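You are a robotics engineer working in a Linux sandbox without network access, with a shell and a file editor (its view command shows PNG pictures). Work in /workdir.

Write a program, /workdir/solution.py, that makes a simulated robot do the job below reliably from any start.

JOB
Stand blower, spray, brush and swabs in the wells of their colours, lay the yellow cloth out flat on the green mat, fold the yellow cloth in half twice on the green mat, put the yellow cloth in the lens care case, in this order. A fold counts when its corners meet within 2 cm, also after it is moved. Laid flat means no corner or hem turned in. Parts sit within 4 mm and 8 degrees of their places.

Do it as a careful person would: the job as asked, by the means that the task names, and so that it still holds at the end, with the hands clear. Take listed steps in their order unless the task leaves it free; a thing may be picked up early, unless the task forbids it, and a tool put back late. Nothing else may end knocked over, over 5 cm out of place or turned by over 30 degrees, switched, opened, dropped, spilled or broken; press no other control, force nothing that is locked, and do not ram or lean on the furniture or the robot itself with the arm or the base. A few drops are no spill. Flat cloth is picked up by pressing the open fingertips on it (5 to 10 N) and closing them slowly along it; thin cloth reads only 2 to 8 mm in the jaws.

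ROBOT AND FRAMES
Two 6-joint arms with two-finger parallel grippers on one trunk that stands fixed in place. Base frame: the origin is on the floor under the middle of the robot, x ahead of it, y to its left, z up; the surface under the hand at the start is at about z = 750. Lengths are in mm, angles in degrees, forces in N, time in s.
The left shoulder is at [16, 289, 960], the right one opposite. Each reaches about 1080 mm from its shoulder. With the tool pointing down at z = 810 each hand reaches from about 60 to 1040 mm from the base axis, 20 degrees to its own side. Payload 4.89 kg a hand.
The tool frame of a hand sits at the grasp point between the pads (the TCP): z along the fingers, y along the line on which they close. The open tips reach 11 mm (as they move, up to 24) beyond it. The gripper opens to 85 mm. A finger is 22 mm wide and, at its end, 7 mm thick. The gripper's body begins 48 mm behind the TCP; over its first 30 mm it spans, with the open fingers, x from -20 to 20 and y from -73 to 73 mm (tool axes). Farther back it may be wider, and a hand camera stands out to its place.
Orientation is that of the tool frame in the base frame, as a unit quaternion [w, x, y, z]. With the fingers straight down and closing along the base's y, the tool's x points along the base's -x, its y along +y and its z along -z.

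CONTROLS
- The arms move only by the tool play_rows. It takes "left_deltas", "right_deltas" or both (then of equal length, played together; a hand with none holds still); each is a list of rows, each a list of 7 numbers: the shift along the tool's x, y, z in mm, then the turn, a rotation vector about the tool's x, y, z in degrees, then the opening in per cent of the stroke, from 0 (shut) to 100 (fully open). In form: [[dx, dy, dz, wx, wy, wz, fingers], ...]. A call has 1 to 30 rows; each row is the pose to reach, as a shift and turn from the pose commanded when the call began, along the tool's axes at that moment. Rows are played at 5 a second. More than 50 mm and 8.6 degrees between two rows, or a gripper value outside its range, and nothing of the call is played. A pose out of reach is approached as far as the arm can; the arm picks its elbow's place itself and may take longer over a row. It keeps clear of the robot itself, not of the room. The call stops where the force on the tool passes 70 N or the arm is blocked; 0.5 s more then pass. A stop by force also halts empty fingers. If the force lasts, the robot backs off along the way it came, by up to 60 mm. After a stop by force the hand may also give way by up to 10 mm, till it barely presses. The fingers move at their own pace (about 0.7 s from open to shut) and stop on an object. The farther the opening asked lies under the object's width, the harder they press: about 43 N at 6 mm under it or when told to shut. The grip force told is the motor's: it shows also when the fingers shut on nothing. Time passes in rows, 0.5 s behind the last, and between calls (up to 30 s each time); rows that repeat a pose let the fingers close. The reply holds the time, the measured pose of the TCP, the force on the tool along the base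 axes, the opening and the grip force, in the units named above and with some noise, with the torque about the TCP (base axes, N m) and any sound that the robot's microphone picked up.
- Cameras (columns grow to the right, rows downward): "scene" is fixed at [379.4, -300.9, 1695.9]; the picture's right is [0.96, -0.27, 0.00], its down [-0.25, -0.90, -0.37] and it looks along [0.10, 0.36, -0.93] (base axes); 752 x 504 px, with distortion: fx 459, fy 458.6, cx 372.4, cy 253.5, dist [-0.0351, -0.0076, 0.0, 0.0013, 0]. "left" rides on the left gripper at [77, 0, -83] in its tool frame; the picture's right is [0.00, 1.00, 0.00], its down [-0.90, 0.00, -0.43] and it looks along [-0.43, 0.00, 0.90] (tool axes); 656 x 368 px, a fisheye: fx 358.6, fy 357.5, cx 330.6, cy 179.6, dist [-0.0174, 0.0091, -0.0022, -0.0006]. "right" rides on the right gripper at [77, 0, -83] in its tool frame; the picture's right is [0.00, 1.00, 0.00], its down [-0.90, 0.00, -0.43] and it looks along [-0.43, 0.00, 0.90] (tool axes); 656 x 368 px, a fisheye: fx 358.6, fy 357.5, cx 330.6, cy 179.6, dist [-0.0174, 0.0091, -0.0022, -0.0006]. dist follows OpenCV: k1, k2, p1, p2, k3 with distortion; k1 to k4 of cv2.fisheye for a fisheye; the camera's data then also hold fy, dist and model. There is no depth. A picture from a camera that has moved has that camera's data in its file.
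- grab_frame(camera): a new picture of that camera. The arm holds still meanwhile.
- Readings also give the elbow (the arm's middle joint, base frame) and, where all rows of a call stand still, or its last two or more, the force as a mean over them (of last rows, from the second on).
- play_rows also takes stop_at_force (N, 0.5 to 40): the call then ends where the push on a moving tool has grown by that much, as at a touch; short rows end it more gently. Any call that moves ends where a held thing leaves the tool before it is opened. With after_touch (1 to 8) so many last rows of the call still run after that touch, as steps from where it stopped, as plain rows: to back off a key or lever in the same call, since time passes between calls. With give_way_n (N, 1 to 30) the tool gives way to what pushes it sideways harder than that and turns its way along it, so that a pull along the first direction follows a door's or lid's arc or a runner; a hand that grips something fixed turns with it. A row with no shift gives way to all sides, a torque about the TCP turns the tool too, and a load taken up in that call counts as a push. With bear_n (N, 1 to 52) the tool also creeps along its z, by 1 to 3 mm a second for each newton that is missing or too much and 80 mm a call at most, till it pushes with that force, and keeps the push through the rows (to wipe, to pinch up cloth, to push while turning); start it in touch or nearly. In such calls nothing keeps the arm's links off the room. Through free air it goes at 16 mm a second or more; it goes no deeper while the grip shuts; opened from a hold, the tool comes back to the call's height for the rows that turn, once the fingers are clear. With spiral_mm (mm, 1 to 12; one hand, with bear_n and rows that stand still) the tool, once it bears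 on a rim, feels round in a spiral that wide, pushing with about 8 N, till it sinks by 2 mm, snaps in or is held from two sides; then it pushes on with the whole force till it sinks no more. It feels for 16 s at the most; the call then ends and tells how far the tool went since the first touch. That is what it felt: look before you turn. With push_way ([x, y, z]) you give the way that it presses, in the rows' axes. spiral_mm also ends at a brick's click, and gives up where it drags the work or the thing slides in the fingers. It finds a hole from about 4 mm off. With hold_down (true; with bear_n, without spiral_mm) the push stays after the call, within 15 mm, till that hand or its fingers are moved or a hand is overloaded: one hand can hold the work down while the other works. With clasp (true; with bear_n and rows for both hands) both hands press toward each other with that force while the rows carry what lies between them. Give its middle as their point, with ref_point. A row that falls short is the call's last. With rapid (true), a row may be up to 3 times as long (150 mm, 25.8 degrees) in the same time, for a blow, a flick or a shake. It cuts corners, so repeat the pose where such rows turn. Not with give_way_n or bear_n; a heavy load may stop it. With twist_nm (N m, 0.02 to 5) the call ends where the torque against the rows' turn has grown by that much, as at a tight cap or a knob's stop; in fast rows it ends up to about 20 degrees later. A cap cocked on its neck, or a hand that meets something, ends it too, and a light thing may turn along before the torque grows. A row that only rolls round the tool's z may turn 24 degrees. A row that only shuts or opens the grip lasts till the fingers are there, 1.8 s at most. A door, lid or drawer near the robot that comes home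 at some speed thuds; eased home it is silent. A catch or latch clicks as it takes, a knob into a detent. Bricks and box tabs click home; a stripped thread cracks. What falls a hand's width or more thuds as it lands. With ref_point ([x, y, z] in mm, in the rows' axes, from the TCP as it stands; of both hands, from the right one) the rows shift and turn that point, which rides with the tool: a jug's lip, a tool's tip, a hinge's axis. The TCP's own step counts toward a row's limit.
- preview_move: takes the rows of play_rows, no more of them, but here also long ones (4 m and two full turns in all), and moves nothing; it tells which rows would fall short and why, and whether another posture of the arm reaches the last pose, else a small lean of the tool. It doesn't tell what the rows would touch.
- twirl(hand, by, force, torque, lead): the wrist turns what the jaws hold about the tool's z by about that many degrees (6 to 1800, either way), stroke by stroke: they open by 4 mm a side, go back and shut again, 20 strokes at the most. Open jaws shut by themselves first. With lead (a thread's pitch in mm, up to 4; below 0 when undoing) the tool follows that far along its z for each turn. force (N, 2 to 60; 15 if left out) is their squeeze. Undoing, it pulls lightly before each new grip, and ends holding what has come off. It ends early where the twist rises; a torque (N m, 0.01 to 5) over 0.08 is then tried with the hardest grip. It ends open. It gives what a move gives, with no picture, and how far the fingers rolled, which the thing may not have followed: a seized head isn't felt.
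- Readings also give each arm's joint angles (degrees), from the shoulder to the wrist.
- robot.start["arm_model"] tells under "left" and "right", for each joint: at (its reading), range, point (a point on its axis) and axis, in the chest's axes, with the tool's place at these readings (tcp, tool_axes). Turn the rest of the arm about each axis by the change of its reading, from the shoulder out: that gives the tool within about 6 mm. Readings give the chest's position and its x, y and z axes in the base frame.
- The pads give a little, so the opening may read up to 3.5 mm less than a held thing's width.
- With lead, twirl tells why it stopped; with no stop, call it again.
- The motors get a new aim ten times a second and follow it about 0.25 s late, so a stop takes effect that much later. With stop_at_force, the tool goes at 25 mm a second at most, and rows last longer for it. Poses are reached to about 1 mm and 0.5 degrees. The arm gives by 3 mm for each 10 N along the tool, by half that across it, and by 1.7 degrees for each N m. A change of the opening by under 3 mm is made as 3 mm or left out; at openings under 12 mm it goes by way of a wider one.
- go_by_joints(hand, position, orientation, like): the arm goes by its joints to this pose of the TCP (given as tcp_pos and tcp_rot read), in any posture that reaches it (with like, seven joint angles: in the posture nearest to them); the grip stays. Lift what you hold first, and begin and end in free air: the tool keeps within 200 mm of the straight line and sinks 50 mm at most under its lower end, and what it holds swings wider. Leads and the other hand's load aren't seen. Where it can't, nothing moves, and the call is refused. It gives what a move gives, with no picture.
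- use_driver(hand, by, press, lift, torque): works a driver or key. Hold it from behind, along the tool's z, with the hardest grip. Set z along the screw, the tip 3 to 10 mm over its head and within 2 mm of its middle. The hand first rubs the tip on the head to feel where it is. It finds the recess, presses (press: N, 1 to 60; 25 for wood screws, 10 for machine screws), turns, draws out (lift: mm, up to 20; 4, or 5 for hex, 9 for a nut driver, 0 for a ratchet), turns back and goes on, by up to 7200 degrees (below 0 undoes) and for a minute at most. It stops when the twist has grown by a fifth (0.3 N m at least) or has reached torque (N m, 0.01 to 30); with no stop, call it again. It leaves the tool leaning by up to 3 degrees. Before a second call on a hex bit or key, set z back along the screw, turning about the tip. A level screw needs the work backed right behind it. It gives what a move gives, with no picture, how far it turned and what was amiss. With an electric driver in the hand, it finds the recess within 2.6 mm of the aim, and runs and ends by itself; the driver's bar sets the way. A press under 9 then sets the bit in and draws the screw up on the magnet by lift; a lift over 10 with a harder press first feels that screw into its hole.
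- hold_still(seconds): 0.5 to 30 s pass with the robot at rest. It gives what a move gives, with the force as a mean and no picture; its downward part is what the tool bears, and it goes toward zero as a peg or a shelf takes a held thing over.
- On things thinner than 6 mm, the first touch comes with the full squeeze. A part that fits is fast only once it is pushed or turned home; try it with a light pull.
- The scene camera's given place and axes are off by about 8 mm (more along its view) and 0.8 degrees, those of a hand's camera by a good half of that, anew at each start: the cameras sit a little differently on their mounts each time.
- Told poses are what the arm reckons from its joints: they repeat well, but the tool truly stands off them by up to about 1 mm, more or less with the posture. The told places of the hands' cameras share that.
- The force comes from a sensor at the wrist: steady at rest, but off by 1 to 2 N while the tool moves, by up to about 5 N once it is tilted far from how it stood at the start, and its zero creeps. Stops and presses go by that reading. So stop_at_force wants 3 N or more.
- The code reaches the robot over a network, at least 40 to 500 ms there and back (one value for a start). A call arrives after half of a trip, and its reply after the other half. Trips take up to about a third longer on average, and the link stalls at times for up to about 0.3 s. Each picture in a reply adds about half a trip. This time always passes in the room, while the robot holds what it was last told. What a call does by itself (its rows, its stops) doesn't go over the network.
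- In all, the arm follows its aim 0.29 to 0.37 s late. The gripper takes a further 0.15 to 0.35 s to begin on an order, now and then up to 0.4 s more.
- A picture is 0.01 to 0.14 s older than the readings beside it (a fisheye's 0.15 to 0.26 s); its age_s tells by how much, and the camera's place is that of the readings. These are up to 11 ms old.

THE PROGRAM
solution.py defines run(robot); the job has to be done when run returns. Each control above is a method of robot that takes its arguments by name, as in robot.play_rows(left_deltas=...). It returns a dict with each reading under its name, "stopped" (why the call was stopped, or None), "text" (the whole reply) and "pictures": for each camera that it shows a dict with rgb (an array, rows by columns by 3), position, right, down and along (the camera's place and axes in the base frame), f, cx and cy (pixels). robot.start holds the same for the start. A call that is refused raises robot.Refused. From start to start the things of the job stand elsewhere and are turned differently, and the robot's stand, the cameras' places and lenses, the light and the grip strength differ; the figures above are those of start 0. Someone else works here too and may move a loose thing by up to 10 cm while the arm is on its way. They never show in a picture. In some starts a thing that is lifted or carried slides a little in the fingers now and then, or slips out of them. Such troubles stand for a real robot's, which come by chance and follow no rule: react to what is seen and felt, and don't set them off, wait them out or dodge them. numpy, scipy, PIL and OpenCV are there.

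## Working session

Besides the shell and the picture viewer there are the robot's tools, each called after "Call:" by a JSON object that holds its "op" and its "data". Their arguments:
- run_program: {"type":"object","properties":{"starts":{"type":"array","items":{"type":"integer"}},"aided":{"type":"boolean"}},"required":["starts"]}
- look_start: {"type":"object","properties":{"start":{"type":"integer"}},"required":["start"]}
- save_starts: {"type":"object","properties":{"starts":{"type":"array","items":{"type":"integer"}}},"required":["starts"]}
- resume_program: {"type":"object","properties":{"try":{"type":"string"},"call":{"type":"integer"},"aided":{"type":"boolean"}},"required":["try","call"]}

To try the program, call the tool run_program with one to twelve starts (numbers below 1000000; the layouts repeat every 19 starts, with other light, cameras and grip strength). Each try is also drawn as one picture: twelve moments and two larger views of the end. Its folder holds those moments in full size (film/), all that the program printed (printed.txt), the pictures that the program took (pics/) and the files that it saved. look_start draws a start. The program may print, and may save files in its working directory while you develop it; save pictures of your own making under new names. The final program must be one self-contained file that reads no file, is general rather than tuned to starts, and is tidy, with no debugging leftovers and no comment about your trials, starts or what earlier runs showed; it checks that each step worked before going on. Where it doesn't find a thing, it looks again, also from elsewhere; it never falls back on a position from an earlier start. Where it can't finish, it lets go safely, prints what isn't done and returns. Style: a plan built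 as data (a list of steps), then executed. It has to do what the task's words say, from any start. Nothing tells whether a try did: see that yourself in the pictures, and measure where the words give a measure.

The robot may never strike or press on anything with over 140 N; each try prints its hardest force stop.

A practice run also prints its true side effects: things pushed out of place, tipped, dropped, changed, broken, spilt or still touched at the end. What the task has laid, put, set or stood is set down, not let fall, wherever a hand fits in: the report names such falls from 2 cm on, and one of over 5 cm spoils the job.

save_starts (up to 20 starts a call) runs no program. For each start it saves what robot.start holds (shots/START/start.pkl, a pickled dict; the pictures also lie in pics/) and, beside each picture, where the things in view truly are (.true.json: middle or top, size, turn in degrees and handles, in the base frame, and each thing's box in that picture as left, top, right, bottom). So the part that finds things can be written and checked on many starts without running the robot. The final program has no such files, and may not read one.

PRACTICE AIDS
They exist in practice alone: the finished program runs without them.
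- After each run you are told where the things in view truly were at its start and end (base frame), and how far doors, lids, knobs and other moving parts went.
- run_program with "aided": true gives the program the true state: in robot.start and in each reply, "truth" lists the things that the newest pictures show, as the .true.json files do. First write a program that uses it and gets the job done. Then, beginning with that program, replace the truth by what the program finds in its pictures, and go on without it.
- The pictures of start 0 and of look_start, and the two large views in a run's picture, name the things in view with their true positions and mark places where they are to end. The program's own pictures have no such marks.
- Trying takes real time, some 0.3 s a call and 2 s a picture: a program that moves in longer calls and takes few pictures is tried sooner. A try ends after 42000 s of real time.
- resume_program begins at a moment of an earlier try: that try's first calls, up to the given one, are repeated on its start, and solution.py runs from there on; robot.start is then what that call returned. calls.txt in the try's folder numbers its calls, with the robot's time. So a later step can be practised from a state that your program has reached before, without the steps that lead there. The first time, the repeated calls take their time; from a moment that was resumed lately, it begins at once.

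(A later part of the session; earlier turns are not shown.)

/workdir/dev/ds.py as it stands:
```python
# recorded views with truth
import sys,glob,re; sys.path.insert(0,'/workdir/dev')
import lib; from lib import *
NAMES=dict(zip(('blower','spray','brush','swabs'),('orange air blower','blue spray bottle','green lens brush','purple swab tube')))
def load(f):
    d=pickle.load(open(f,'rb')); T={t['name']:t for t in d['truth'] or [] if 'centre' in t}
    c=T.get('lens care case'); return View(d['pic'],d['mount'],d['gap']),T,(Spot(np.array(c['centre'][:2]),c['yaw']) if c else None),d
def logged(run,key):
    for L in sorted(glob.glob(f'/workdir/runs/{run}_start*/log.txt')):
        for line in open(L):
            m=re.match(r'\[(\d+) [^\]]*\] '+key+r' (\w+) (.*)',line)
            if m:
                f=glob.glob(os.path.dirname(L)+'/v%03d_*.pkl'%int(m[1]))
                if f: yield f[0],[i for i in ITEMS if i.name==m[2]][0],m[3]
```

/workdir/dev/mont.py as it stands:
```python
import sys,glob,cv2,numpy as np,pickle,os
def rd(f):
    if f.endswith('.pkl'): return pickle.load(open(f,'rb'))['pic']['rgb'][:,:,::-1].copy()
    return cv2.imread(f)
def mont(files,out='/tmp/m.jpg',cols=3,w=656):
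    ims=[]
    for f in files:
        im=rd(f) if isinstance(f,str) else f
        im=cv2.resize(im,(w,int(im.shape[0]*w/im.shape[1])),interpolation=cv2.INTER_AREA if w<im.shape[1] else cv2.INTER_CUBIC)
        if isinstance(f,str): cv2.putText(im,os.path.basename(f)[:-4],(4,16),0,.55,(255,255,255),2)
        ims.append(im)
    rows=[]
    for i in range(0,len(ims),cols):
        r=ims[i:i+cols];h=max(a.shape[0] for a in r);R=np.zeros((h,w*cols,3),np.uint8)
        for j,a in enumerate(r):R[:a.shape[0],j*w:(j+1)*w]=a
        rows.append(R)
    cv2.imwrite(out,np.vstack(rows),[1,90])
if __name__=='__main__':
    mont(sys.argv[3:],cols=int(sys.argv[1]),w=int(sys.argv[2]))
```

```bash
cd /workdir; cat /tmp/f1.py; python /tmp/f1.py 025; for s in 174 175 176 180 182; do echo == $s; grep -E "TRUE seen|outline|DRAW|TAUT|NOT FLAT|STATE" runs/025_start$s/log.txt | sed 's/array//g; s/  */ /g; s/\.0\b//g' | awk '{ if ($0 ~ /TRUE/) { sub(/TRUE seen \[\[.*\]\]/, "T"); } print }' | cut -c1-235 | head -34 | grep -v DRAW; done
```

```text
import re,sys,glob,ast,numpy as np
sys.path.insert(0,'/workdir/dev'); from lib import *
run=sys.argv[1]
for f in sorted(glob.glob(f'/workdir/runs/{run}_start*/log.txt')):
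    last=None; st={}
    for l in open(f):
        m=re.match(r'\[(\d+) .*?\] TRUE (\w+) (\[\[.*\]\]) open',l)
        if not m: continue
        oc=np.array(ast.literal_eval(m[3]),float); tag=m[2]
        if tag=='seen':
            s=norm(oc-np.roll(oc,1,0))
            if s.min()>215: last=oc
        if tag in('hanging','held'): st[tag]=oc
        if tag=='fold1' and last is not None:
            near=np.argsort(last[:,0])[:2]; far=np.argsort(last[:,0])[2:]
            near=sorted(near,key=lambda i:-last[i,1]); far=sorted(far,key=lambda i:-last[i,1])
            out=[]
            for o in (st['hanging'],st['held'],oc):
                a=heading(o[far[0]]-o[far[1]])-90
                out.append(' '.join(f"{np.r_[turned((o[n]-o[k])[:2],-a),o[n,2]-o[k,2]].round().astype(int)}" for n,k in zip(near,far))+f' a{a:.0f}')
            print(f.split('/')[-2][-3:],m[1],'flat',norm(last-np.roll(last,1,0)).round().astype(int),'| hang',out[0],'| held',out[1],'| end',out[2])
171 84 flat [246 240 245 245] | hang [-5 16 21] [-1 11 -4] a-3 | held [20  8 -1] [-2 13  1] a39 | end [21 10 -1] [-10  20   0] a39
171 204 flat [244 241 243 244] | hang [-30   4  -8] [-10  -3   4] a-5 | held [ 0 -1  2] [0 2 2] a35 | end [-8 -6  0] [0 2 3] a35
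172 87 flat [244 245 241 244] | hang [ 6 21 33] [ 2 18  0] a-1 | held [32 18  0] [-6 22 -2] a42 | end [33 16  0] [-7 22 -1] a42
172 226 flat [233 245 232 245] | hang [-3  3  4] [-1  2  1] a-2 | held [0 0 2] [0 2 2] a35 | end [0 0 2] [0 1 1] a35
173 126 flat [237 243 243 237] | hang [-5  1 -2] [-11   0  -3] a-1 | held [-2 -5  5] [ 3 -1 12] a35 | end [-12  -9   0] [-4  0 13] a35
174 139 flat [234 240 240 240] | hang [ 5 13 33] [-22  29  -4] a1 | held [ 28  17 -14] [-3 24  6] a41 | end [ 29  15 -10] [-7 24  4] a41
175 103 flat [249 239 241 245] | hang [-3 -1  5] [-12  -3  -4] a2 | held [-6 -3 -2] [ 1 -4  1] a33 | end [-6 -5 -2] [ 0 -4  1] a33
178 101 flat [247 242 245 242] | hang [-3 -3 -1] [-1 -2  1] a2 | held [ 0 -4  2] [-2 -3  4] a36 | end [ 0 -4  1] [-2 -3  4] a35
178 203 flat [246 242 243 242] | hang [-5  6  2] [-24  10   2] a-1 | held [-3  1  0] [-1  6 10] a34 | end [-4  0  0] [-3  8 12] a34
179 84 flat [248 241 241 243] | hang [-2  1  1] [-20   3   0] a-2 | held [-6 -1  0] [-2  1  2] a34 | end [-6 -1  0] [-11   7   2] a34
179 228 flat [245 243 244 245] | hang [-12  -6  -4] [-1  2 -4] a2 | held [-4 -7 11] [ 1 -3  1] a34 | end [-4 -8 11] [-2 -1  1] a34
180 101 flat [242 243 245 244] | hang [  2 -15  -4] [  5 -14  12] a2 | held [ -2 -17  -3] [ 12 -20  -5] a37 | end [ -2 -17  -3] [ 11 -19  -3] a36
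180 228 flat [244 248 244 232] | hang [-4  4 -7] [-9  4  6] a3 | held [-2  0  8] [1 5 2] a33 | end [-13   0   6] [-5  9  0] a32
181 105 flat [245 242 245 244] | hang [  6 -17  11] [ 1 -4 -2] a0 | held [ 11 -17  -3] [-1 -5  1] a35 | end [ 11 -17   0] [-7 -5  0] a36
181 224 flat [247 238 245 241] | hang [  0 -10  14] [ 0 -9 18] a3 | held [  1 -16   1] [ 23 -19 -13] a35 | end [ -3 -19  -2] [ 22 -18 -13] a35
183 91 flat [242 243 242 245] | hang [ -1 -17  -4] [-46 -12  28] a1 | held [ -3 -22   0] [ 27 -20 -12] a32 | end [ -4 -26  -1] [ 30 -22 -12] a32
183 173 flat [243 243 247 243] | hang [-4 24 33] [-14  18  -2] a4 | held [31 17  1] [ 2 19  3] a38 | end [30 17  1] [ 1 19  3] a38
== 174
[32 76.8|307] T open 0.36 top 811 sides [89, 108, 186, 154]
[32 76.8|307] outline area 0.34 [ 734.32 -297.21] [155.95 195.97] 33.41 [([684, -363], 115, -0.1, 13), ([704, -393], 79, -0, 48), ([848, -326], 97, -0.1, 1), ([757, -185], 68, -0, 24), ([696, -204], 119, -0, 52), ([682, -242], 141, -0.
[44 106.1|596] T open 0.48 top 794 sides [77, 161, 225, 198]
[44 106.1|596] outline area 0.46 [727.2 23.52] [194.92 248.83] -6.45 [([615, -88], 82, 2.4, 2), ([824, 0], 96, 1.1, 1), ([684, 155], 101, 2, 13), ([638, 142], 78, 2.5, 45), ([647, 57], 136, 2, 15), ([626, -47], 142, 0.9, 39)]
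[51 127.2|742] TAUT 203.31 2.3 2.3 lay 0
[58 143.1|844] T open 0.92 top 769 sides [238, 207, 242, 230]
[58 143.1|844] outline area 0.92 [709.6 48.23] [238.34 244.01] -1.1 [([599, -71], 98, 2.1, 4), ([810, -77], 79, 2.2, 3), ([830, 166], 92, 1.7, 3), ([594, 170], 91, 0.9, 2)]
[66 162.4|955] T open 0.99 top 766 sides [236, 242, 243, 233]
[66 162.4|955] outline area 0.99 [689.63 44.48] [244. 248.63] -0.42 [([569, -71], 104, 2.4, 3), ([810, -77], 88, 1.6, 2), ([809, 167], 89, 1.1, 0), ([577, 168], 102, 1.6, 0)]
[74 179.8|1038] T open 0.99 top 771 sides [238, 242, 244, 226]
[74 179.8|1038] outline area 0.99 [679. 45.07] [244. 249.85] 0 [([557, -73], 100, 2.7, 3), ([800, -76], 89, 1.6, 2), ([797, 167], 96, 0.9, 1), ([574, 167], 111, 1.8, 1)]
[81 202.7|1214] TAUT 217.1 2.9 2.3 lay 0
[88 218.3|1338] T open 0.96 top 767 sides [238, 242, 235, 232]
[88 218.3|1338] outline area 0.96 [717.5 46.5] [247. 247.] 0 [([597, -72], 101, 1.4, 3), ([844, -71], 75, 2.6, 4), ([833, 164], 92, 2.8, 4), ([595, 169], 91, 0.7, 2)]
[96 237.3|1447] T open 0.99 top 763 sides [242, 243, 241, 238]
[96 237.3|1447] outline area 1 [689.49 45. ] [246.98 250. ] 0 [([567, -76], 97, 1.8, 3), ([814, -75], 83, 2.3, 2), ([807, 166], 95, 1.6, 2), ([570, 168], 98, 1.1, 1)]
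[104 254.8|1542] T open 0.98 top 770 sides [240, 243, 242, 231]
[104 254.8|1542] outline area 0.99 [680.01 44.58] [247.01 249.87] -0.32 [([558, -75], 98, 2.3, 3), ([803, -74], 86, 2.1, 2), ([797, 166], 96, 0.8, 0), ([569, 166], 110, 1.7, 2)]
[111 277.9|1767] TAUT 214 2.3 2.9 lay 0
[115 289.4|1882] NOT FLAT the yellow cloth does not lie flat
[121 296.9|1907] T open 0.96 top 767 sides [240, 240, 240, 234]
[121 296.9|1907] outline area 0.97 [717.24 45.56] [247.83 248.68] -0.12 [([596, -73], 99, 1.5, 3), ([840, -72], 66, 1.5, 4), ([832, 167], 87, 1.8, 2), ([595, 169], 92, 1.3, 2)]
[121 296.9|1907] STATE flat0
[139 335.3|2223] T open 0.52 top 773 sides [239, 25, 245, 34]
[139 335.3|2223] outline area 0.51 [691.16 44.71] [131.65 262.84] 35.61 [([574, 98], 116, 2, 2), ([735, -85], 101, 2.1, 1), ([808, -4], 105, 2.9, 108), ([672, 185], 86, 1.7, 104), ([585, 130], 146, 0.8, 1)]
[142 338|2231] T open 0.52 top 773 sides [239, 25, 245, 34]
== 175
[17 47.7|218] T open 0.35 top 802 sides [85, 89, 180, 111]
[17 47.7|218] outline area 0.33 [ 609.83 -206.92] [151.81 205.03] 2.9 [([544, -219], 145, -0.1, 33), ([535, -284], 103, -0, 7), ([537, -305], 90, 0, 28), ([657, -283], 134, -0, 111), ([684, -175], 99, -0, 0), ([591, -106], 70, 0, 15), 
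[29 72.3|452] T open 0.41 top 802 sides [118, 127, 149, 155]
[29 72.3|452] outline area 0.4 [493.95 73.53] [209.91 170.14] -39.74 [([465, 41], 121, 6.5, 29), ([503, -45], 120, 13.1, 13), ([617, 81], 93, 4.3, 39), ([496, 181], 131, 2, 11), ([475, 187], 137, 3.8, 12), ([427, 160], 112, 1.7, 60)]
[36 95|711] TAUT 140.51 2 2.4 lay 0
[46 114.8|845] T open 0.82 top 785 sides [183, 229, 145, 189]
[46 114.8|845] outline area 0.83 [516.01 101.83] [253.33 215.49] 3.33 [([396, -5], 97, 1.9, 27), ([642, 5], 94, 1.9, 14), ([640, 136], 131, 1, 78), ([550, 211], 135, 2.2, 73), ([382, 199], 85, 0.7, 2)]
[53 141|1094] TAUT 222.12 2.8 2 lay 0
[63 159.8|1247] T open 0.86 top 787 sides [186, 234, 193, 244]
[63 159.8|1247] outline area 0.87 [532.24 95.95] [219.8 245. ] 0 [([425, -25], 94, 0.2, 1), ([641, -22], 97, 2.9, 30), ([635, 212], 85, 2.5, 16), ([427, 218], 91, 0.5, 1)]
[70 178.9|1376] TAUT 216.1 2.4 2.4 lay 180
[77 193.1|1479] T open 0.94 top 768 sides [219, 242, 229, 247]
[77 193.1|1479] outline area 0.94 [478.93 96.02] [233.46 249.12] 0.31 [([366, -29], 93, 1.3, 2), ([594, -27], 87, 1.8, 9), ([592, 216], 91, 1.6, 0), ([364, 220], 87, 1.4, 1)]
[85 211|1580] T open 0.99 top 767 sides [239, 241, 245, 249]
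[85 211|1580] outline area 1 [494.61 98.23] [248.53 250.89] -0.69 [([368, -24], 90, 0.8, 0), ([615, -25], 95, 1.2, 7), ([620, 215], 90, 1.3, 0), ([374, 224], 86, 1.2, 0)]
[85 211|1580] STATE flat0
[103 252.8|1983] T open 0.51 top 767 sides [4, 248, 8, 247]
[103 252.8|1983] outline area 0.51 [489.76 103.79] [125.43 253.58] 35.1 [([514, -33], 91, 1, 3), ([609, 37], 96, 2.4, 118), ([470, 236], 93, 3, 111), ([371, 174], 93, 0.4, 2)]
[103 252.8|1983] STATE strip0
[125 298.5|2464] T open 0.32 top 786 sides [101, 11, 81, 30]
[125 298.5|2464] outline area 0.31 [459.42 110. ] [165.16 154. ] 0 [([375, 129], 94, 2.8, 1), ([411, 64], 140, 0.5, 7), ([432, 32], 122, 2, 6), ([536, 42], 105, 0.9, 110), ([540, 159], 101, 5.6, 161), ([430, 187], 127, 5.8, 79)]
[128 301.3|2472] T open 0.32 top 786 sides [101, 11, 81, 30]
[128 301.3|2472] outline area 0.31 [459.79 109.52] [165.26 154.94] 0 [([375, 129], 94, 2.9, 1), ([411, 59], 143, 0.5, 3), ([432, 32], 119, 1.9, 6), ([536, 42], 106, 1.1, 110), ([540, 158], 102, 5.3, 161), ([430, 187], 124, 5.7, 79)]
[135 325.4|2749] TAUT 156.4 3.6 2.4 lay 0
[145 344.3|2920] T open 0.52 top 786 sides [207, 127, 110, 139]
[145 344.3|2920] outline area 0.52 [570.02 101.39] [189.49 222.09] 27.79 [([530, -29], 85, 0.7, 1), ([625, 4], 131, 0.6, 100), ([640, 38], 140, 1.6, 110), ([626, 196], 130, 2, 78), ([551, 219], 93, 0.6, 0), ([441, 157], 79, 0.3, 1)]
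[152 367.7|3143] TAUT 204 2.8 2.4 lay 180
[159 381.9|3245] T open 0.96 top 771 sides [220, 233, 232, 233]
[159 381.9|3245] outline area 0.95 [476.17 99. ] [245.43 241.67] 0.75 [([359, -18], 101, 2.1, 2), ([596, -14], 97, 2.8, 7), ([592, 221], 98, 0.8, 0), ([361, 214], 104, 1.7, 11)]
[167 399.8|3336] T open 0.98 top 774 sides [234, 244, 233, 242]
== 176
[32 71|299] T open 0.38 top 798 sides [97, 128, 168, 142]
[32 71|299] outline area 0.36 [ 699.72 -297.8 ] [192.58 192.8 ] -44.28 [([652, -393], 82, -0, 4), ([819, -300], 117, -0.1, 28), ([704, -168], 65, -0, 10), ([659, -201], 139, -0.1, 54)]
[44 99|583] T open 0.49 top 790 sides [160, 73, 147, 128]
[44 99|583] outline area 0.49 [639.41 33.43] [176.2 237.62] 36.29 [([586, -46], 95, 0.6, 1), ([624, -77], 117, 0.8, 25), ([631, -101], 90, 1.3, 5), ([749, 32], 107, 2.6, 38), ([638, 165], 90, 4.7, 59), ([577, 137], 107, 2.4, 45)]
[51 116.9|756] TAUT 162.81 2.6 2.3 lay 180
[58 130.6|859] T open 0.81 top 792 sides [163, 234, 239, 167]
[58 130.6|859] outline area 0.81 [615.58 58.26] [242.27 237.84] 4.7 [([512, -49], 115, 2.2, 8), ([746, -50], 85, 0.8, 1), ([699, 186], 93, 0.5, 1), ([580, 165], 85, 3.5, 58), ([513, 146], 113, 1.9, 42)]
[65 147.8|1014] TAUT 216.1 2.3 2.3 lay 0
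[72 162.7|1121] T open 0.96 top 768 sides [238, 231, 244, 234]
[72 162.7|1121] outline area 0.97 [661.28 47.06] [240.41 251.1 ] 0.25 [([544, -70], 89, 0.3, 2), ([782, -78], 83, 1.2, 4), ([781, 170], 90, 1.5, 4), ([541, 170], 85, 0.3, 1)]
[80 179.7|1197] T open 0.98 top 769 sides [238, 227, 246, 221]
[80 179.7|1197] outline area 0.98 [645.5 46.5] [245. 251.] 0 [([541, -76], 123, 2.5, 5), ([767, -78], 90, 0.7, 2), ([761, 170], 97, 0.9, 2), ([536, 167], 91, 1, 4)]
[87 196.7|1319] TAUT 218.21 2.3 2.3 lay 0
[94 211.7|1431] T open 0.96 top 768 sides [240, 233, 245, 233]
[94 211.7|1431] outline area 0.98 [661.93 44.92] [239.95 252.02] 0.05 [([544, -73], 94, 0.5, 1), ([782, -80], 87, 1.1, 3), ([781, 168], 91, 1.5, 5), ([542, 168], 87, 0.7, 1)]
[102 229.1|1526] T open 0.97 top 768 sides [233, 224, 247, 228]
[102 229.1|1526] outline area 0.98 [643. 42.5] [242. 251.] 0 [([539, -81], 119, 2.8, 9), ([762, -83], 89, 0.6, 1), ([761, 165], 96, 0.9, 0), ([533, 161], 98, 1.5, 0)]
[109 246.1|1677] TAUT 217.1 2.3 2.3 lay 0
[116 261|1794] T open 0.96 top 767 sides [243, 234, 245, 234]
[116 261|1794] outline area 0.98 [662.5 45.5] [241. 251.] 0 [([543, -74], 91, 0.2, 3), ([781, -79], 87, 1.6, 1), ([780, 170], 90, 1.6, 4), ([542, 171], 84, 0.2, 2)]
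[121 273.9|1864] NOT FLAT the yellow cloth does not lie flat
[124 278.3|1878] T open 1 top 768 sides [235, 232, 247, 236]
[124 278.3|1878] outline area 1 [643.5 44. ] [248. 251.] 0 [([533, -73], 126, 1.9, 3), ([767, -81], 90, 0.1, 1), ([766, 168], 92, 0.7, 1), ([529, 167], 76, 1.4, 3)]
[127 280.6|1887] T open 1 top 768 sides [235, 232, 247, 236]
[127 280.6|1887] outline area 1 [644.01 44.5 ] [248.99 251. ] 0 [([534, -74], 127, 1.9, 3), ([767, -80], 90, 0.3, 1), ([766, 168], 94, 0.7, 1), ([528, 167], 74, 1.6, 3)]
[134 298.5|2034] TAUT 217.81 2.3 2.3 lay 0
[141 313.4|2140] T open 0.97 top 767 sides [242, 232, 245, 236]
[141 313.4|2140] outline area 0.98 [662.5 44.31] [241. 250.62] 0 [([546, -76], 92, 0.2, 2), ([782, -80], 88, 1.4, 3), ([783, 168], 86, 1.8, 4), ([542, 167], 87, 0.2, 1)]
== 180
[32 82.5|337] T open 0.43 top 801 sides [95, 127, 211, 135]
[32 82.5|337] outline area 0.41 [ 749.7 -215.62] [170.83 235.5 ] 19.02 [([675, -239], 139, -0.1, 13), ([704, -349], 86, -0, 0), ([828, -178], 96, 0, 0), ([700, -106], 62, -0.1, 28), ([648, -143], 123, -0.1, 52)]
[44 109|606] T open 0.49 top 788 sides [99, 164, 149, 166]
[44 109|606] outline area 0.48 [616.47 20.05] [217.95 192.74] -39.13 [([561, 27], 111, 0.5, 0), ([635, -120], 91, 1.3, 3), ([758, 24], 97, 1.2, 44), ([553, 118], 86, 3.3, 51)]
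[51 130|783] TAUT 161 2.8 2.4 lay 0
[61 152|960] T open 0.77 top 774 sides [162, 228, 144, 238]
[61 152|960] outline area 0.76 [662.93 52.2 ] [252.51 199.31] -1.25 [([546, -44], 91, 0.4, 2), ([781, -44], 96, 0.9, 6), ([792, 141], 64, 2.1, 44), ([543, 151], 102, 2.6, 31), ([538, 128], 119, 1, 8)]
[68 174.1|1121] TAUT 210.71 2.8 2.4 lay 0
[75 190.4|1243] T open 0.95 top 768 sides [235, 242, 228, 245]
[75 190.4|1243] outline area 0.98 [661.83 44.65] [241.56 249.26] 0.3 [([545, -80], 90, 0.1, 2), ([783, -75], 92, 2.1, 6), ([782, 169], 85, 1.7, 8), ([545, 167], 91, 0.4, 0)]
[83 210.2|1334] T open 0.99 top 763 sides [243, 245, 244, 242]
[83 210.2|1334] outline area 1.01 [638.5 47. ] [247. 250.] 0 [([515, -76], 88, 0.1, 2), ([758, -72], 102, 1.9, 1), ([760, 172], 88, 1, 1), ([516, 167], 91, 0.5, 0)]
[83 210.2|1334] STATE flat0
[101 255.7|1779] T open 0.51 top 780 sides [22, 244, 17, 247]
[101 255.7|1779] outline area 0.51 [643. 47.92] [123.48 262.66] 33.8 [([690, -78], 120, 1.4, 4), ([753, -21], 117, 2.2, 89), ([624, 188], 95, 1.9, 120), ([521, 124], 94, 1.4, 0)]
[104 258.9|1790] T open 0.51 top 780 sides [22, 244, 17, 247]
[104 258.9|1790] outline area 0.51 [642.84 48.13] [124. 262.59] 33.83 [([689, -78], 121, 1.4, 4), ([753, -20], 119, 2.2, 89), ([623, 188], 95, 1.6, 120), ([520, 124], 93, 1.2, 0)]
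[111 280.9|2008] TAUT 220.6 2.8 2.8 lay 0
[121 300.9|2171] T open 0.54 top 777 sides [49, 245, 31, 227]
[121 300.9|2171] outline area 0.55 [715.81 48.34] [138.75 259.05] -4.95 [([647, -64], 97, 0.4, 3), ([775, -79], 91, 3.5, 82), ([782, 165], 102, 2.2, 112), ([664, 182], 90, 1.6, 0)]
[135 332.9|2411] T open 0.53 top 779 sides [65, 240, 26, 241]
[135 332.9|2411] outline area 0.54 [714.67 45.07] [137.04 263.74] -3.16 [([639, -60], 87, 0.6, 2), ([704, -86], 132, 1.2, 7), ([777, -77], 93, 4.5, 80), ([781, 167], 98, 2.3, 110), ([669, 175], 111, 1.5, 4)]
[142 357.4|2670] TAUT 220.1 2.8 2.8 lay 0
[152 377.4|2833] T open 0.59 top 771 sides [93, 245, 40, 244]
[152 377.4|2833] outline area 0.6 [717.79 40.98] [158.3 274.99] -6.63 [([626, -55], 89, 0.5, 1), ([709, -98], 95, 0.3, 3), ([783, -81], 105, 1.4, 75), ([790, 163], 101, 1.7, 116), ([671, 184], 99, 1.6, 2)]
[159 397.4|2994] TAUT 216.82 1.8 2.4 lay 180
[166 412.3|3096] T open 0.98 top 763 sides [239, 237, 243, 247]
[166 412.3|3096] outline area 0.99 [630.68 31.66] [246.12 250.89] -4.75 [([742, -102], 86, 0.5, 6), ([759, 146], 94, 0.7, 0), ([518, 163], 86, 0.5, 4), ([503, -65], 115, 0.7, 3)]
[174 432.4|3196] T open 0.98 top 768 sides [244, 244, 245, 231]
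[174 432.4|3196] outline area 0.98 [649.26 41.43] [251.47 248.85] 0 [([526, -76], 104, 0.4, 1), ([775, -80], 87, 1.4, 7), ([774, 152], 95, 0.8, 1), ([528, 165], 89, 0.7, 1)]
== 182
[32 69.5|291] T open 0.37 top 808 sides [89, 152, 186, 93]
[32 69.5|291] outline area 0.36 [ 674.19 -229.03] [145.33 234.06] 16.82 [([646, -360], 91, -0.1, 12), ([748, -218], 111, -0, 45), ([685, -172], 124, -0.1, 33), ([639, -120], 68, 0, 14), ([585, -150], 130, -0.1, 54)]
[44 92.6|513] T open 0.45 top 785 sides [108, 124, 162, 178]
[44 92.6|513] outline area 0.44 [518.5 15.63] [187.92 219.36] 44.99 [([482, 51], 134, 3.2, 56), ([511, -112], 101, 7.8, 5), ([661, 2], 89, 4, 33), ([468, 123], 85, 4.2, 42)]
[51 110.6|697] TAUT 159.3 2.1 2.1 lay 0
[58 125.5|816] T open 0.81 top 772 sides [155, 242, 202, 180]
[58 125.5|816] outline area 0.8 [566.65 45.36] [248.24 212.04] 1.44 [([447, -52], 96, 0.8, 2), ([692, -56], 90, 0.2, 4), ([676, 157], 76, 1.5, 35), ([451, 138], 99, 3.7, 40)]
[65 144.9|946] TAUT 219.2 2.3 2.3 lay 0
[72 159.7|1068] T open 0.96 top 771 sides [235, 244, 223, 236]
[72 159.7|1068] outline area 0.96 [562.4 42. ] [238.8 248. ] 0 [([446, -77], 94, 0.9, 1), ([681, -79], 90, 1.6, 4), ([677, 165], 90, 1.4, 2), ([460, 164], 117, 2.2, 10)]
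[79 176.6|1193] TAUT 220.3 2.3 2.3 lay 0
[86 191.8|1302] T open 0.95 top 771 sides [235, 245, 223, 237]
[86 191.8|1302] outline area 0.96 [561.76 45.96] [239.47 248.12] 0.67 [([446, -75], 93, 0.8, 1), ([682, -75], 89, 2.4, 4), ([677, 170], 91, 1.3, 3), ([459, 167], 115, 2.1, 11)]
[93 215.8|1530] TAUT 213.5 2.1 2.3 lay 0
[100 230.5|1670] T open 0.99 top 771 sides [242, 248, 236, 223]
[100 230.5|1670] outline area 1 [560.93 43.23] [250.26 248.49] 2.44 [([445, -74], 112, 2, 8), ([677, -74], 95, 1.3, 4), ([680, 173], 85, 0.7, 3), ([431, 156], 92, 0.4, 1)]
[107 250|1819] TAUT 219.3 2.3 2.3 lay 0
[114 264.9|1941] T open 0.96 top 771 sides [234, 243, 223, 235]
[114 264.9|1941] outline area 0.95 [561.66 49.92] [238.45 248.25] 0.6 [([447, -68], 98, 0.5, 2), ([682, -72], 87, 2, 2), ([676, 173], 92, 1.6, 4), ([459, 172], 115, 2.3, 10)]
[121 290.1|2147] TAUT 214.11 7.1 2.3 lay 0
[128 305|2275] T open 0.97 top 770 sides [236, 241, 233, 225]
[128 305|2275] outline area 0.97 [566.08 45.5 ] [250.09 248.8 ] 0.07 [([446, -68], 113, 2, 8), ([680, -77], 91, 1.6, 5), ([695, 160], 66, 0.9, 12), ([444, 161], 103, 0.5, 2)]
[135 328.6|2473] TAUT 218.62 2.3 2.3 lay 0
[139 339.3|2591] NOT FLAT the yellow cloth does not lie flat
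[142 343.4|2611] T open 0.95 top 771 sides [220, 241, 227, 236]
[142 343.4|2611] outline area 0.96 [570.69 43.95] [237.64 249.4 ] 2.61 [([462, -83], 97, 0.5, 0), ([691, -74], 91, 1.2, 9), ([680, 172], 88, 1.6, 1), ([459, 160], 114, 1.8, 9)]
[145 345.4|2618] T open 0.95 top 771 sides [220, 241, 227, 236]
[145 345.4|2618] outline area 0.96 [570.56 43.77] [237.44 249.42] 2.87 [([462, -83], 96, 0.9, 0), ([690, -74], 91, 1.1, 9), ([681, 173], 87, 1, 2), ([459, 160], 116, 1.6, 9)]
[152 366.5|2813] TAUT 218.41 2.3 2.3 lay 0
[159 381.3|2922] T open 0.97 top 771 sides [226, 244, 221, 234]
[159 381.3|2922] outline area 0.96 [561.14 43.7 ] [239.07 249.06] 0.44 [([446, -75], 97, 0.5, 0), ([681, -79], 88, 2, 8), ([676, 168], 90, 1.5, 3), ([459, 165], 116, 1.8, 10)]
[166 405.9|3124] TAUT 210.4 2.1 2.3 lay 0
[176 423.4|3254] T open 0.98 top 770 sides [236, 242, 234, 223]
[176 423.4|3254] outline area 0.99 [566.55 48.26] [250.49 248.86] -1.32 [([445, -63], 110, 1.7, 8), ([676, -78], 93, 0.9, 7), ([694, 161], 95, 1.1, 8), ([446, 166], 98, 0.3, 2)]
```

```bash
cd /workdir; grep -E "FACE|GAPS|OVER|BITE|HELPER|V \(" runs/022_start*/log.txt runs/019_start*/log.txt | sed 's/array//g; s/  */ /g; s/\.0\b//g; s/runs\///; s/\/log.txt//' | cut -c1-150 | head -90
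```

```text
022_start114:[0 0|0] V ('B24 B24 B24', 3, 15, 45)
022_start115:[0 0|0] V ('B30 B30 B24', 3, 12, 45)
022_start116:[0 0|0] V ('A30 A30 A30', 3, 15, 25)
022_start119:[0 0|0] V ('A38 A30 A38', 6, 15, 45)
022_start120:[0 0|0] V ('D D B24', 3, 18, 45)
022_start121:[0 0|0] V ('A15 A15 B30', 6, 12, 45)
022_start122:[0 0|0] V ('B24 A30 B30', 3, 15, None)
022_start123:[0 0|0] V ('A30 B24 D', 3, 15, 45)
022_start124:[0 0|0] V ('B30 A15 A30', 6, 15, 25)
022_start125:[0 0|0] V ('D A38 B24', 3, 12, 25)
022_start126:[0 0|0] V ('A15 B30 B30', 3, 15, 45)
022_start130:[0 0|0] V ('A38 B24 A30', 6, 18, 45)
019_start100:[0 0|0] V (35, 35, 'SDF')
019_start103:[0 0|0] V (61, 45, 'PSD')
019_start105:[0 0|0] V (48, 45, 'QFS')
019_start107:[0 0|0] V (35, 45, 'FDP')
019_start107:[114 249.1|1897] GAPS fold1 [242, 244, 12, 8, 236, 237]
019_start107:[129 277.8|2016] FACE 4.5 [-2.63 -0.8 0.63] [-7.5 0. 2.5]
019_start107:[140 295.3|2198] GAPS fold2 [55, 47, 10, 18, 52, 44]
019_start107:[152 316.4|2298] GAPS dabbed [55, 34, 10, 25, 51, 30]
019_start107:[162 338.8|2538] GAPS hang [33, 29, 28, 20, 19, 32] 4
019_start107:[170 353.6|2658] GAPS moved F [25, 20, 24, 21, 4, 23]
019_start107:[178 367.7|2739] GAPS dabbed [25, 20, 24, 20, 4, 23]
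019_start107:[188 394.4|3057] GAPS hang [41, 29, 18, 26, 26, 26] 3.5
019_start107:[196 408.9|3205] GAPS moved D [10, 20, 15, 27, 7, 32]
019_start107:[204 423|3274] GAPS dabbed [10, 20, 15, 27, 6, 32]
019_start107:[214 440.4|3387] GAPS moved P [8, 22, 14, 28, 6, 33]
019_start107:[222 454.5|3464] GAPS dabbed [9, 22, 14, 28, 5, 33]
019_start109:[0 0|0] V (61, 35, 'DSQ')
019_start109:[124 275.2|2029] GAPS fold1 [211, 203, 12, 17, 207, 198]
019_start110:[0 0|0] V (48, 45, 'SFD')
019_start111:[0 0|0] V (48, 35, 'FFF')
019_start112:[0 0|0] V (61, 45, 'DDD')
019_start95:[0 0|0] V (48, 45, 'PFD')
019_start96:[0 0|0] V (35, 45, 'QDS')
019_start96:[127 272.6|2027] GAPS fold1 [10, 245, 226, 238, 219, 19]
019_start96:[142 304.4|2204] FACE 3 [ 1.26 -0.07 3.13] [3.7 1.5 6.2]
019_start96:[153 322.2|2359] GAPS fold2 [16, 17, 38, 21, 34, 45]
019_start96:[165 344.9|2451] GAPS dabbed [10, 12, 39, 22, 33, 49]
019_start96:[175 366.2|2535] GAPS moved Q [10, 13, 41, 23, 36, 52]
019_start96:[185 393.4|2845] GAPS hang [27, 48, 61, 27, 44, 29] 3.7
019_start96:[193 408.7|2959] GAPS moved D [4, 24, 48, 21, 46, 30]
019_start97:[0 0|0] V (61, 45, 'FSP')
019_start99:[0 0|0] V (48, 35, 'DFQ')
```

```bash
cd /workdir/dev; cat z.py; cat cz.py; ls ../runs/025_start182/v0[6-9]* ../runs/025_start174/v0[5-9]* | xargs -n1 basename | tr '\n' ' '
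```

```text
import sys; sys.path.insert(0,'/workdir/dev')
from ds import *
# z.py HALFPX ZOOM COLS file:corner ...
H,Z,C=map(int,sys.argv[1:4]); tiles=[]
for a in sys.argv[4:]:
    f,k=a.split(':'); f=glob.glob('/workdir/runs/'+f+'*.pkl')[0]; v,T,c,d=load(f); t=[x for x in d['truth'] if x['name']=='yellow cloth'][0]; oc=np.array(t['own_corners'],float)
    uv=v.project(oc); m=uv[int(k)].round().astype(int); im=cv2.copyMakeBorder(v.rgb,H+1000,H+1000,H+1000,H+1000,cv2.BORDER_CONSTANT)[m[1]+1000:m[1]+1000+2*H,m[0]+1000:m[0]+1000+2*H]
    im=cv2.resize(im,None,fx=Z,fy=Z,interpolation=cv2.INTER_CUBIC)
    for j,p in enumerate(uv):
        q=((p-m+H+.5)*Z).astype(int); cv2.circle(im,tuple(q.tolist()),2,(255,0,0),-1); cv2.putText(im,f'{j}:{oc[j,2]-752:.0f}',(int(q[0])+4,int(q[1])-4),0,.45,(0,255,255),1)
    cv2.putText(im,f[18:-4],(3,12),0,.45,(255,255,255),1); tiles.append(im)
while len(tiles)%C: tiles.append(tiles[0]*0)
cv2.imwrite('/tmp/m.jpg',np.vstack([np.hstack(tiles[i:i+C]) for i in range(0,len(tiles),C)])[...,::-1])
# cz.py COLS HALF STEP run:start:from:to | files : contrast-stretched top views with true corners (z in label)
import sys; sys.path.insert(0,'/workdir/dev')
from cm import *
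def tile2(f,half,step):
    d=pickle.load(open(f,'rb')); v=View(d['pic'],d['mount'],d['gap'])
    t=[x for x in (d['truth'] or []) if x['name']=='yellow cloth']
    p=Plan(v,[600,0],500,754,4.0); c=p.xy[largest_patch(is_colour(p.rgb,'yellow'))].mean(0)
    p=Plan(v,c,half,754,step); y=is_colour(p.rgb,'yellow'); g=p.rgb[...,1].astype(float); m=np.median(g[y]); s=np.clip(150+(g/m-1)*420,0,255)
    im=np.where(y[...,None],np.dstack([s,s,s*0.6]),p.rgb*0.45).astype(np.uint8)
    im=np.ascontiguousarray(im[::-1,::-1]); n=len(im)-1
    px=lambda q:(int(n-(q[1]-p.origin[1])/step),int(n-(q[0]-p.origin[0])/step))
    if t:
        for k,q in enumerate(t[0]['own_corners']):
            q2=v.on_level(v.project(np.array([q],float)),754)[0]
            cv2.circle(im,px(q2),2,(255,0,0),-1); cv2.putText(im,f'{q[2]-753:.0f}',(px(q2)[0]+3,px(q2)[1]-3),0,0.4,(0,255,255),1)
    cv2.putText(im,f.split('/')[-2][4:]+' '+f.split('/')[-1][:4]+(' %.2f top %d'%(t[0]['lies_open'],t[0]['top_z']-753) if t else ''),(4,12),0,0.42,(255,255,255),1)
    return im
if __name__=='__main__':
    cols,half,step=int(sys.argv[1]),float(sys.argv[2]),float(sys.argv[3]); fs=[]
    for a in sys.argv[4:]:
        if ':' in a:
            r,s,*k=a.split(':'); f=seen_files(r,s); fs+=f[int(k[0]):(int(k[1]) if len(k)>1 and k[1] else None)] if k else f
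        else: fs.append(a)
    sheet([tile2(f,half,step) for f in fs],cols)
v057_left.pkl v058_right.pkl v065_left.pkl v066_right.pkl v073_left.pkl v074_right.pkl v087_left.pkl v088_right.pkl v095_left.pkl v096_right.pkl v071_left.pkl v072_right.pkl v085_left.pkl v086_right.pkl v099_left.pkl 
```

```bash
cd /workdir/dev; R=../runs/025_start; python cz.py 4 150 0.7 ${R}174/v057_left.pkl ${R}174/v065_left.pkl ${R}174/v073_left.pkl ${R}174/v095_left.pkl ${R}176/v071_left.pkl ${R}176/v079_left.pkl ${R}182/v071_left.pkl ${R}182/v099_left.pkl ${R}178/v074_left.pkl ${R}178/v082_left.pkl ${R}175/v076_left.pkl ${R}175/v084_left.pkl 2>&1 | tail -3; ls ${R}178/v0[6-9]* ${R}176/v0[6-9]* | xargs -n1 basename | tr '\n' ' '
```

```text
v071_left.pkl v072_right.pkl v079_left.pkl v080_right.pkl v093_left.pkl v094_right.pkl v060_left.pkl v061_right.pkl v074_left.pkl v075_right.pkl v082_left.pkl v083_right.pkl v085_left.pkl v086_right.pkl v094_right.pkl 
```

View /tmp/m.jpg

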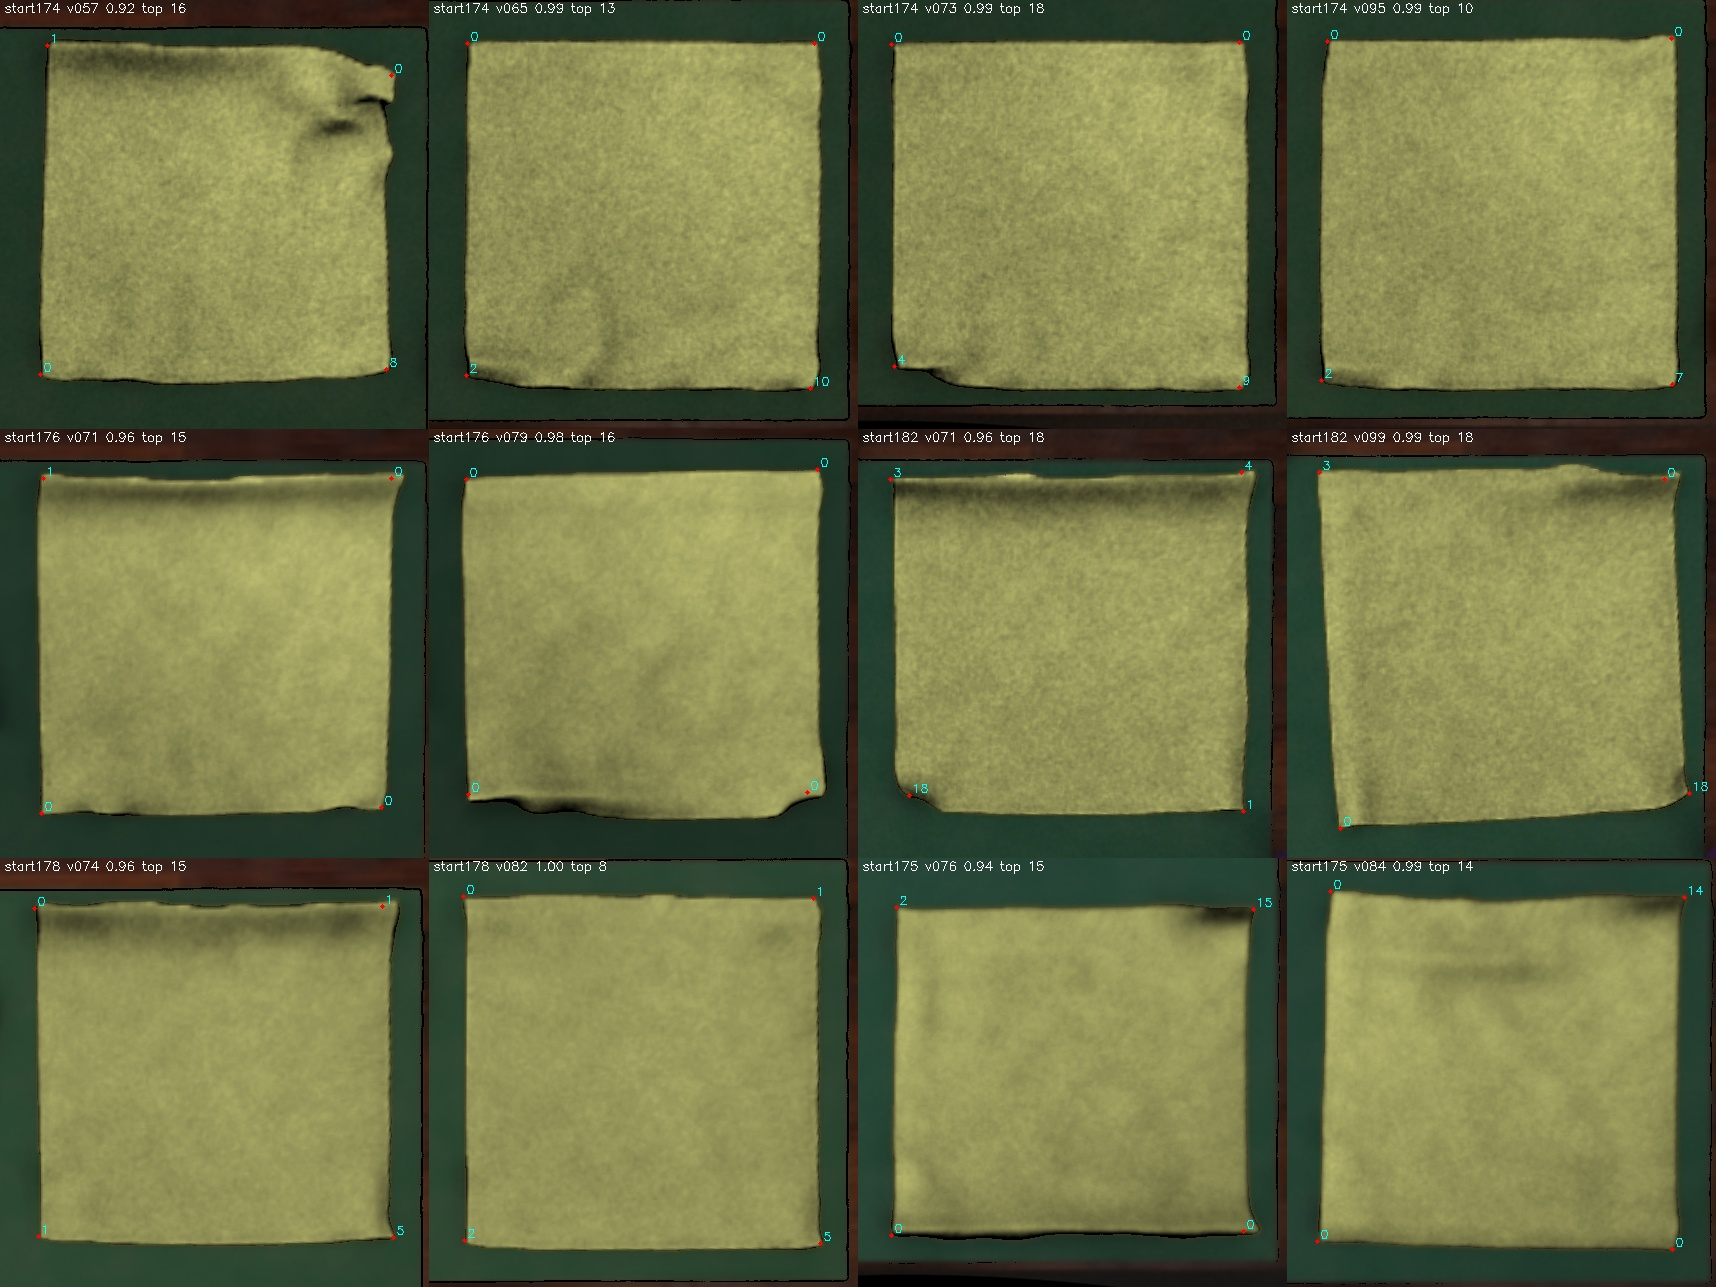

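```bash
cd /workdir/runs; for r in 026* 027*; do echo == $r; sed 's/array//g; s/  */ /g; s/\.0\b//g' $r/log.txt | cut -c1-230; done; ls 027*/ 026*/; python ../dev/mont.py 3 620 026*/v*right.pkl 027*/v*right.pkl
```

```text
== 026_start178
[0 0|1414] ENDS [591.03 39.61] [489.48 -31.64]
[1 224.6|1432] move None {} ('left', ([612. , 52.8, 840.8]), ([-0.5, -0.2, 0.2]), 39.3) ('right', ([468.7, -45.5, 839.8]), ([0.4, 0.2, 0.1]), 39.3)
[2 225.8|1437] move None {} ('right', ([477.8, -38.2, 817.2]), ([ 0.3, -0.6, 0.9]), 39.3)
[3 227.1|1444] move None {} ('right', ([492.2, -28.7, 783.2]), ([-0.1, -0.5, 0.8]), 39.3)
[4 229|1456] move None {'bear_n': 3} ('right', ([492.6, -28. , 781.3]), ([ 0. , -0.8, 0.9]), 39.3)
[5 231.3|1479] move None {'bear_n': 3} ('right', ([510. , -16.1, 777.8]), ([ 0.6, -0.8, 1.5]), 39.3)
[6 231.3|1481] view right
[6 231.3|1481] TRUE dragged [[565, -129, 761], [565, -127, 757], [422, 73, 759], [426, 70, 759]] open 0.52 top 763 sides [4, 246, 5, 243]
[7 232.5|1493] move None {} ('right', ([510.3, -16.1, 791.9]), ([0.2, 0. , 0.5]), 39.3)
[8 232.5|1495] view right
[9 234.5|1506] move None {} ('left', ([589.4, 37.6, 783.1]), ([-0.1, -0.1, 0.6]), 39.3) ('right', ([491. , -29.9, 783.6]), ([ 0.1, -0.5, 0.7]), 39.3)
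[10 236.3|1531] move None {'bear_n': 7} ('left', ([587.9, 35.9, 778.3]), ([1.8, 0.6, 6.6]), 39.6) ('right', ([492.8, -28.5, 778.2]), ([-0.7, -1.9, 5. ]), 39.6)
[11 236.3|1533] view right
[12 236.3|1537] view left
[12 236.3|1537] TRUE pressed [[565, -129, 761], [565, -127, 757], [422, 73, 759], [426, 69, 759]] open 0.52 top 763 sides [4, 246, 6, 242]
[13 244.3|1662] move None {'bear_n': 7} ('left', ([587.9, 35.2, 779.8]), ([-0.3, 0.9, 7.7]), 3.6) ('right', ([493.1, -28.5, 778.9]), ([ 1.5, -1. , 6.1]), 2)
[14 245.6|1685] move None {} ('left', ([587.1, 35.7, 790.8]), ([-0.6, -0.3, 0.4]), 2.6) ('right', ([493.5, -28.4, 789.6]), ([ 0.4, -0.4, -0.6]), 2)
[14 245.6|1685] PINCH [3.6, 2] [2.6, 2]
[15 246.7|1699] move None {} ('left', ([587.1, 35.8, 790.7]), ([-0.6, -0.1, 0.2]), 2.6) ('right', ([493.6, -28.3, 789.6]), ([ 0.3, -0.6, -0.5]), 2)
[16 246.7|1702] view right
[17 246.7|1706] view left
[17 246.7|1706] TRUE pinched [[556, -114, 760], [572, -122, 755], [437, 78, 762], [440, 61, 758]] open 0.48 top 786 sides [19, 241, 18, 210]
[17 246.7|1706] SIDES [ 18. 19. 210. 241.]
== 027_start178
[0 0|1] ENDS [591.03 39.61] [489.48 -31.64]
[1 224.6|12] move None {} ('left', ([611.9, 53.2, 840.7]), ([-0.5, -0.2, 0.2]), 39.3) ('right', ([468.6, -45.4, 840. ]), ([0.4, 0.2, 0.1]), 39.3)
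[2 225.8|14] move None {} ('right', ([477.7, -38. , 817.5]), ([ 0.3, -0.6, 0.9]), 39.3)
[3 227.1|17] move None {} ('right', ([492. , -28.6, 783.2]), ([-0.1, -0.5, 0.8]), 39.3)
[4 229|27] move None {'bear_n': 7} ('right', ([494.1, -27. , 776.9]), ([-1.5, -0.6, 4.3]), 39.6)
[5 231.3|46] move None {'bear_n': 7} ('right', ([510.9, -15.5, 778.2]), ([-0.7, -1.5, 4.2]), 39.6)
[6 231.3|50] view right
[6 231.3|50] TRUE dragged [[562, -124, 758], [563, -123, 755], [427, 68, 754], [432, 65, 756]] open 0.48 top 769 sides [3, 234, 6, 229]
[7 232.5|60] move None {} ('right', ([511. , -15.4, 790.9]), ([0.3, 0.1, 0.5]), 39.3)
[8 232.5|62] view right
[9 234.5|70] move None {} ('left', ([589.5, 37.4, 782.8]), ([-0.4, -0.2, 0. ]), 39.6) ('right', ([490.3, -30.4, 782.9]), ([ 0.1, -0.5, 0.7]), 39.3)
[10 236.4|88] move None {'bear_n': 7} ('left', ([587.9, 35.9, 778.8]), ([ 0.6, -0.2, 8. ]), 39.6) ('right', ([492.5, -28.9, 776.2]), ([0.8, 0.3, 1.9]), 39.3)
[11 236.4|91] view right
[12 236.4|94] view left
[12 236.4|94] TRUE pressed [[563, -125, 759], [563, -124, 755], [427, 68, 755], [430, 68, 756]] open 0.49 top 770 sides [4, 235, 3, 234]
[13 243.8|151] move None {'bear_n': 7} ('left', ([588.2, 34.9, 780.2]), ([-0.6, -1.6, 7.6]), 6.3) ('right', ([492.4, -29.3, 777.2]), ([-1.8, -2.6, 6.4]), 0)
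[14 245.6|169] move None {} ('left', ([587.5, 35.4, 791.2]), ([-0.4, -0.2, -0.2]), 0.3) ('right', ([492.7, -28.5, 788.6]), ([ 0. , -0.2, 0. ]), 0)
[14 245.6|169] PINCH [6.3, 0] [0.3, 0]
[15 246.7|178] move None {} ('left', ([587.5, 35.4, 791.2]), ([-0.6, -0.4, 0. ]), 0.3) ('right', ([492.8, -28.5, 788.6]), ([0., 0., 0.]), 0)
[16 246.7|181] view right
[17 246.7|184] view left
[17 246.7|184] TRUE pinched [[574, -118, 760], [572, -119, 757], [428, 71, 754], [432, 72, 756]] open 0.48 top 769 sides [4, 238, 5, 237]
[17 246.7|184] SIDES [ 4. 5. 237. 238.]
026_start178/:
calls.txt
film
film.png
log.txt
pics
printed.txt
solution.py
v006_right.pkl
v008_right.pkl
v011_right.pkl
v012_left.pkl
v016_right.pkl
v017_left.pkl

027_start178/:
calls.txt
film
film.png
log.txt
pics
printed.txt
solution.py
v006_right.pkl
v008_right.pkl
v011_right.pkl
v012_left.pkl
v016_right.pkl
v017_left.pkl
```

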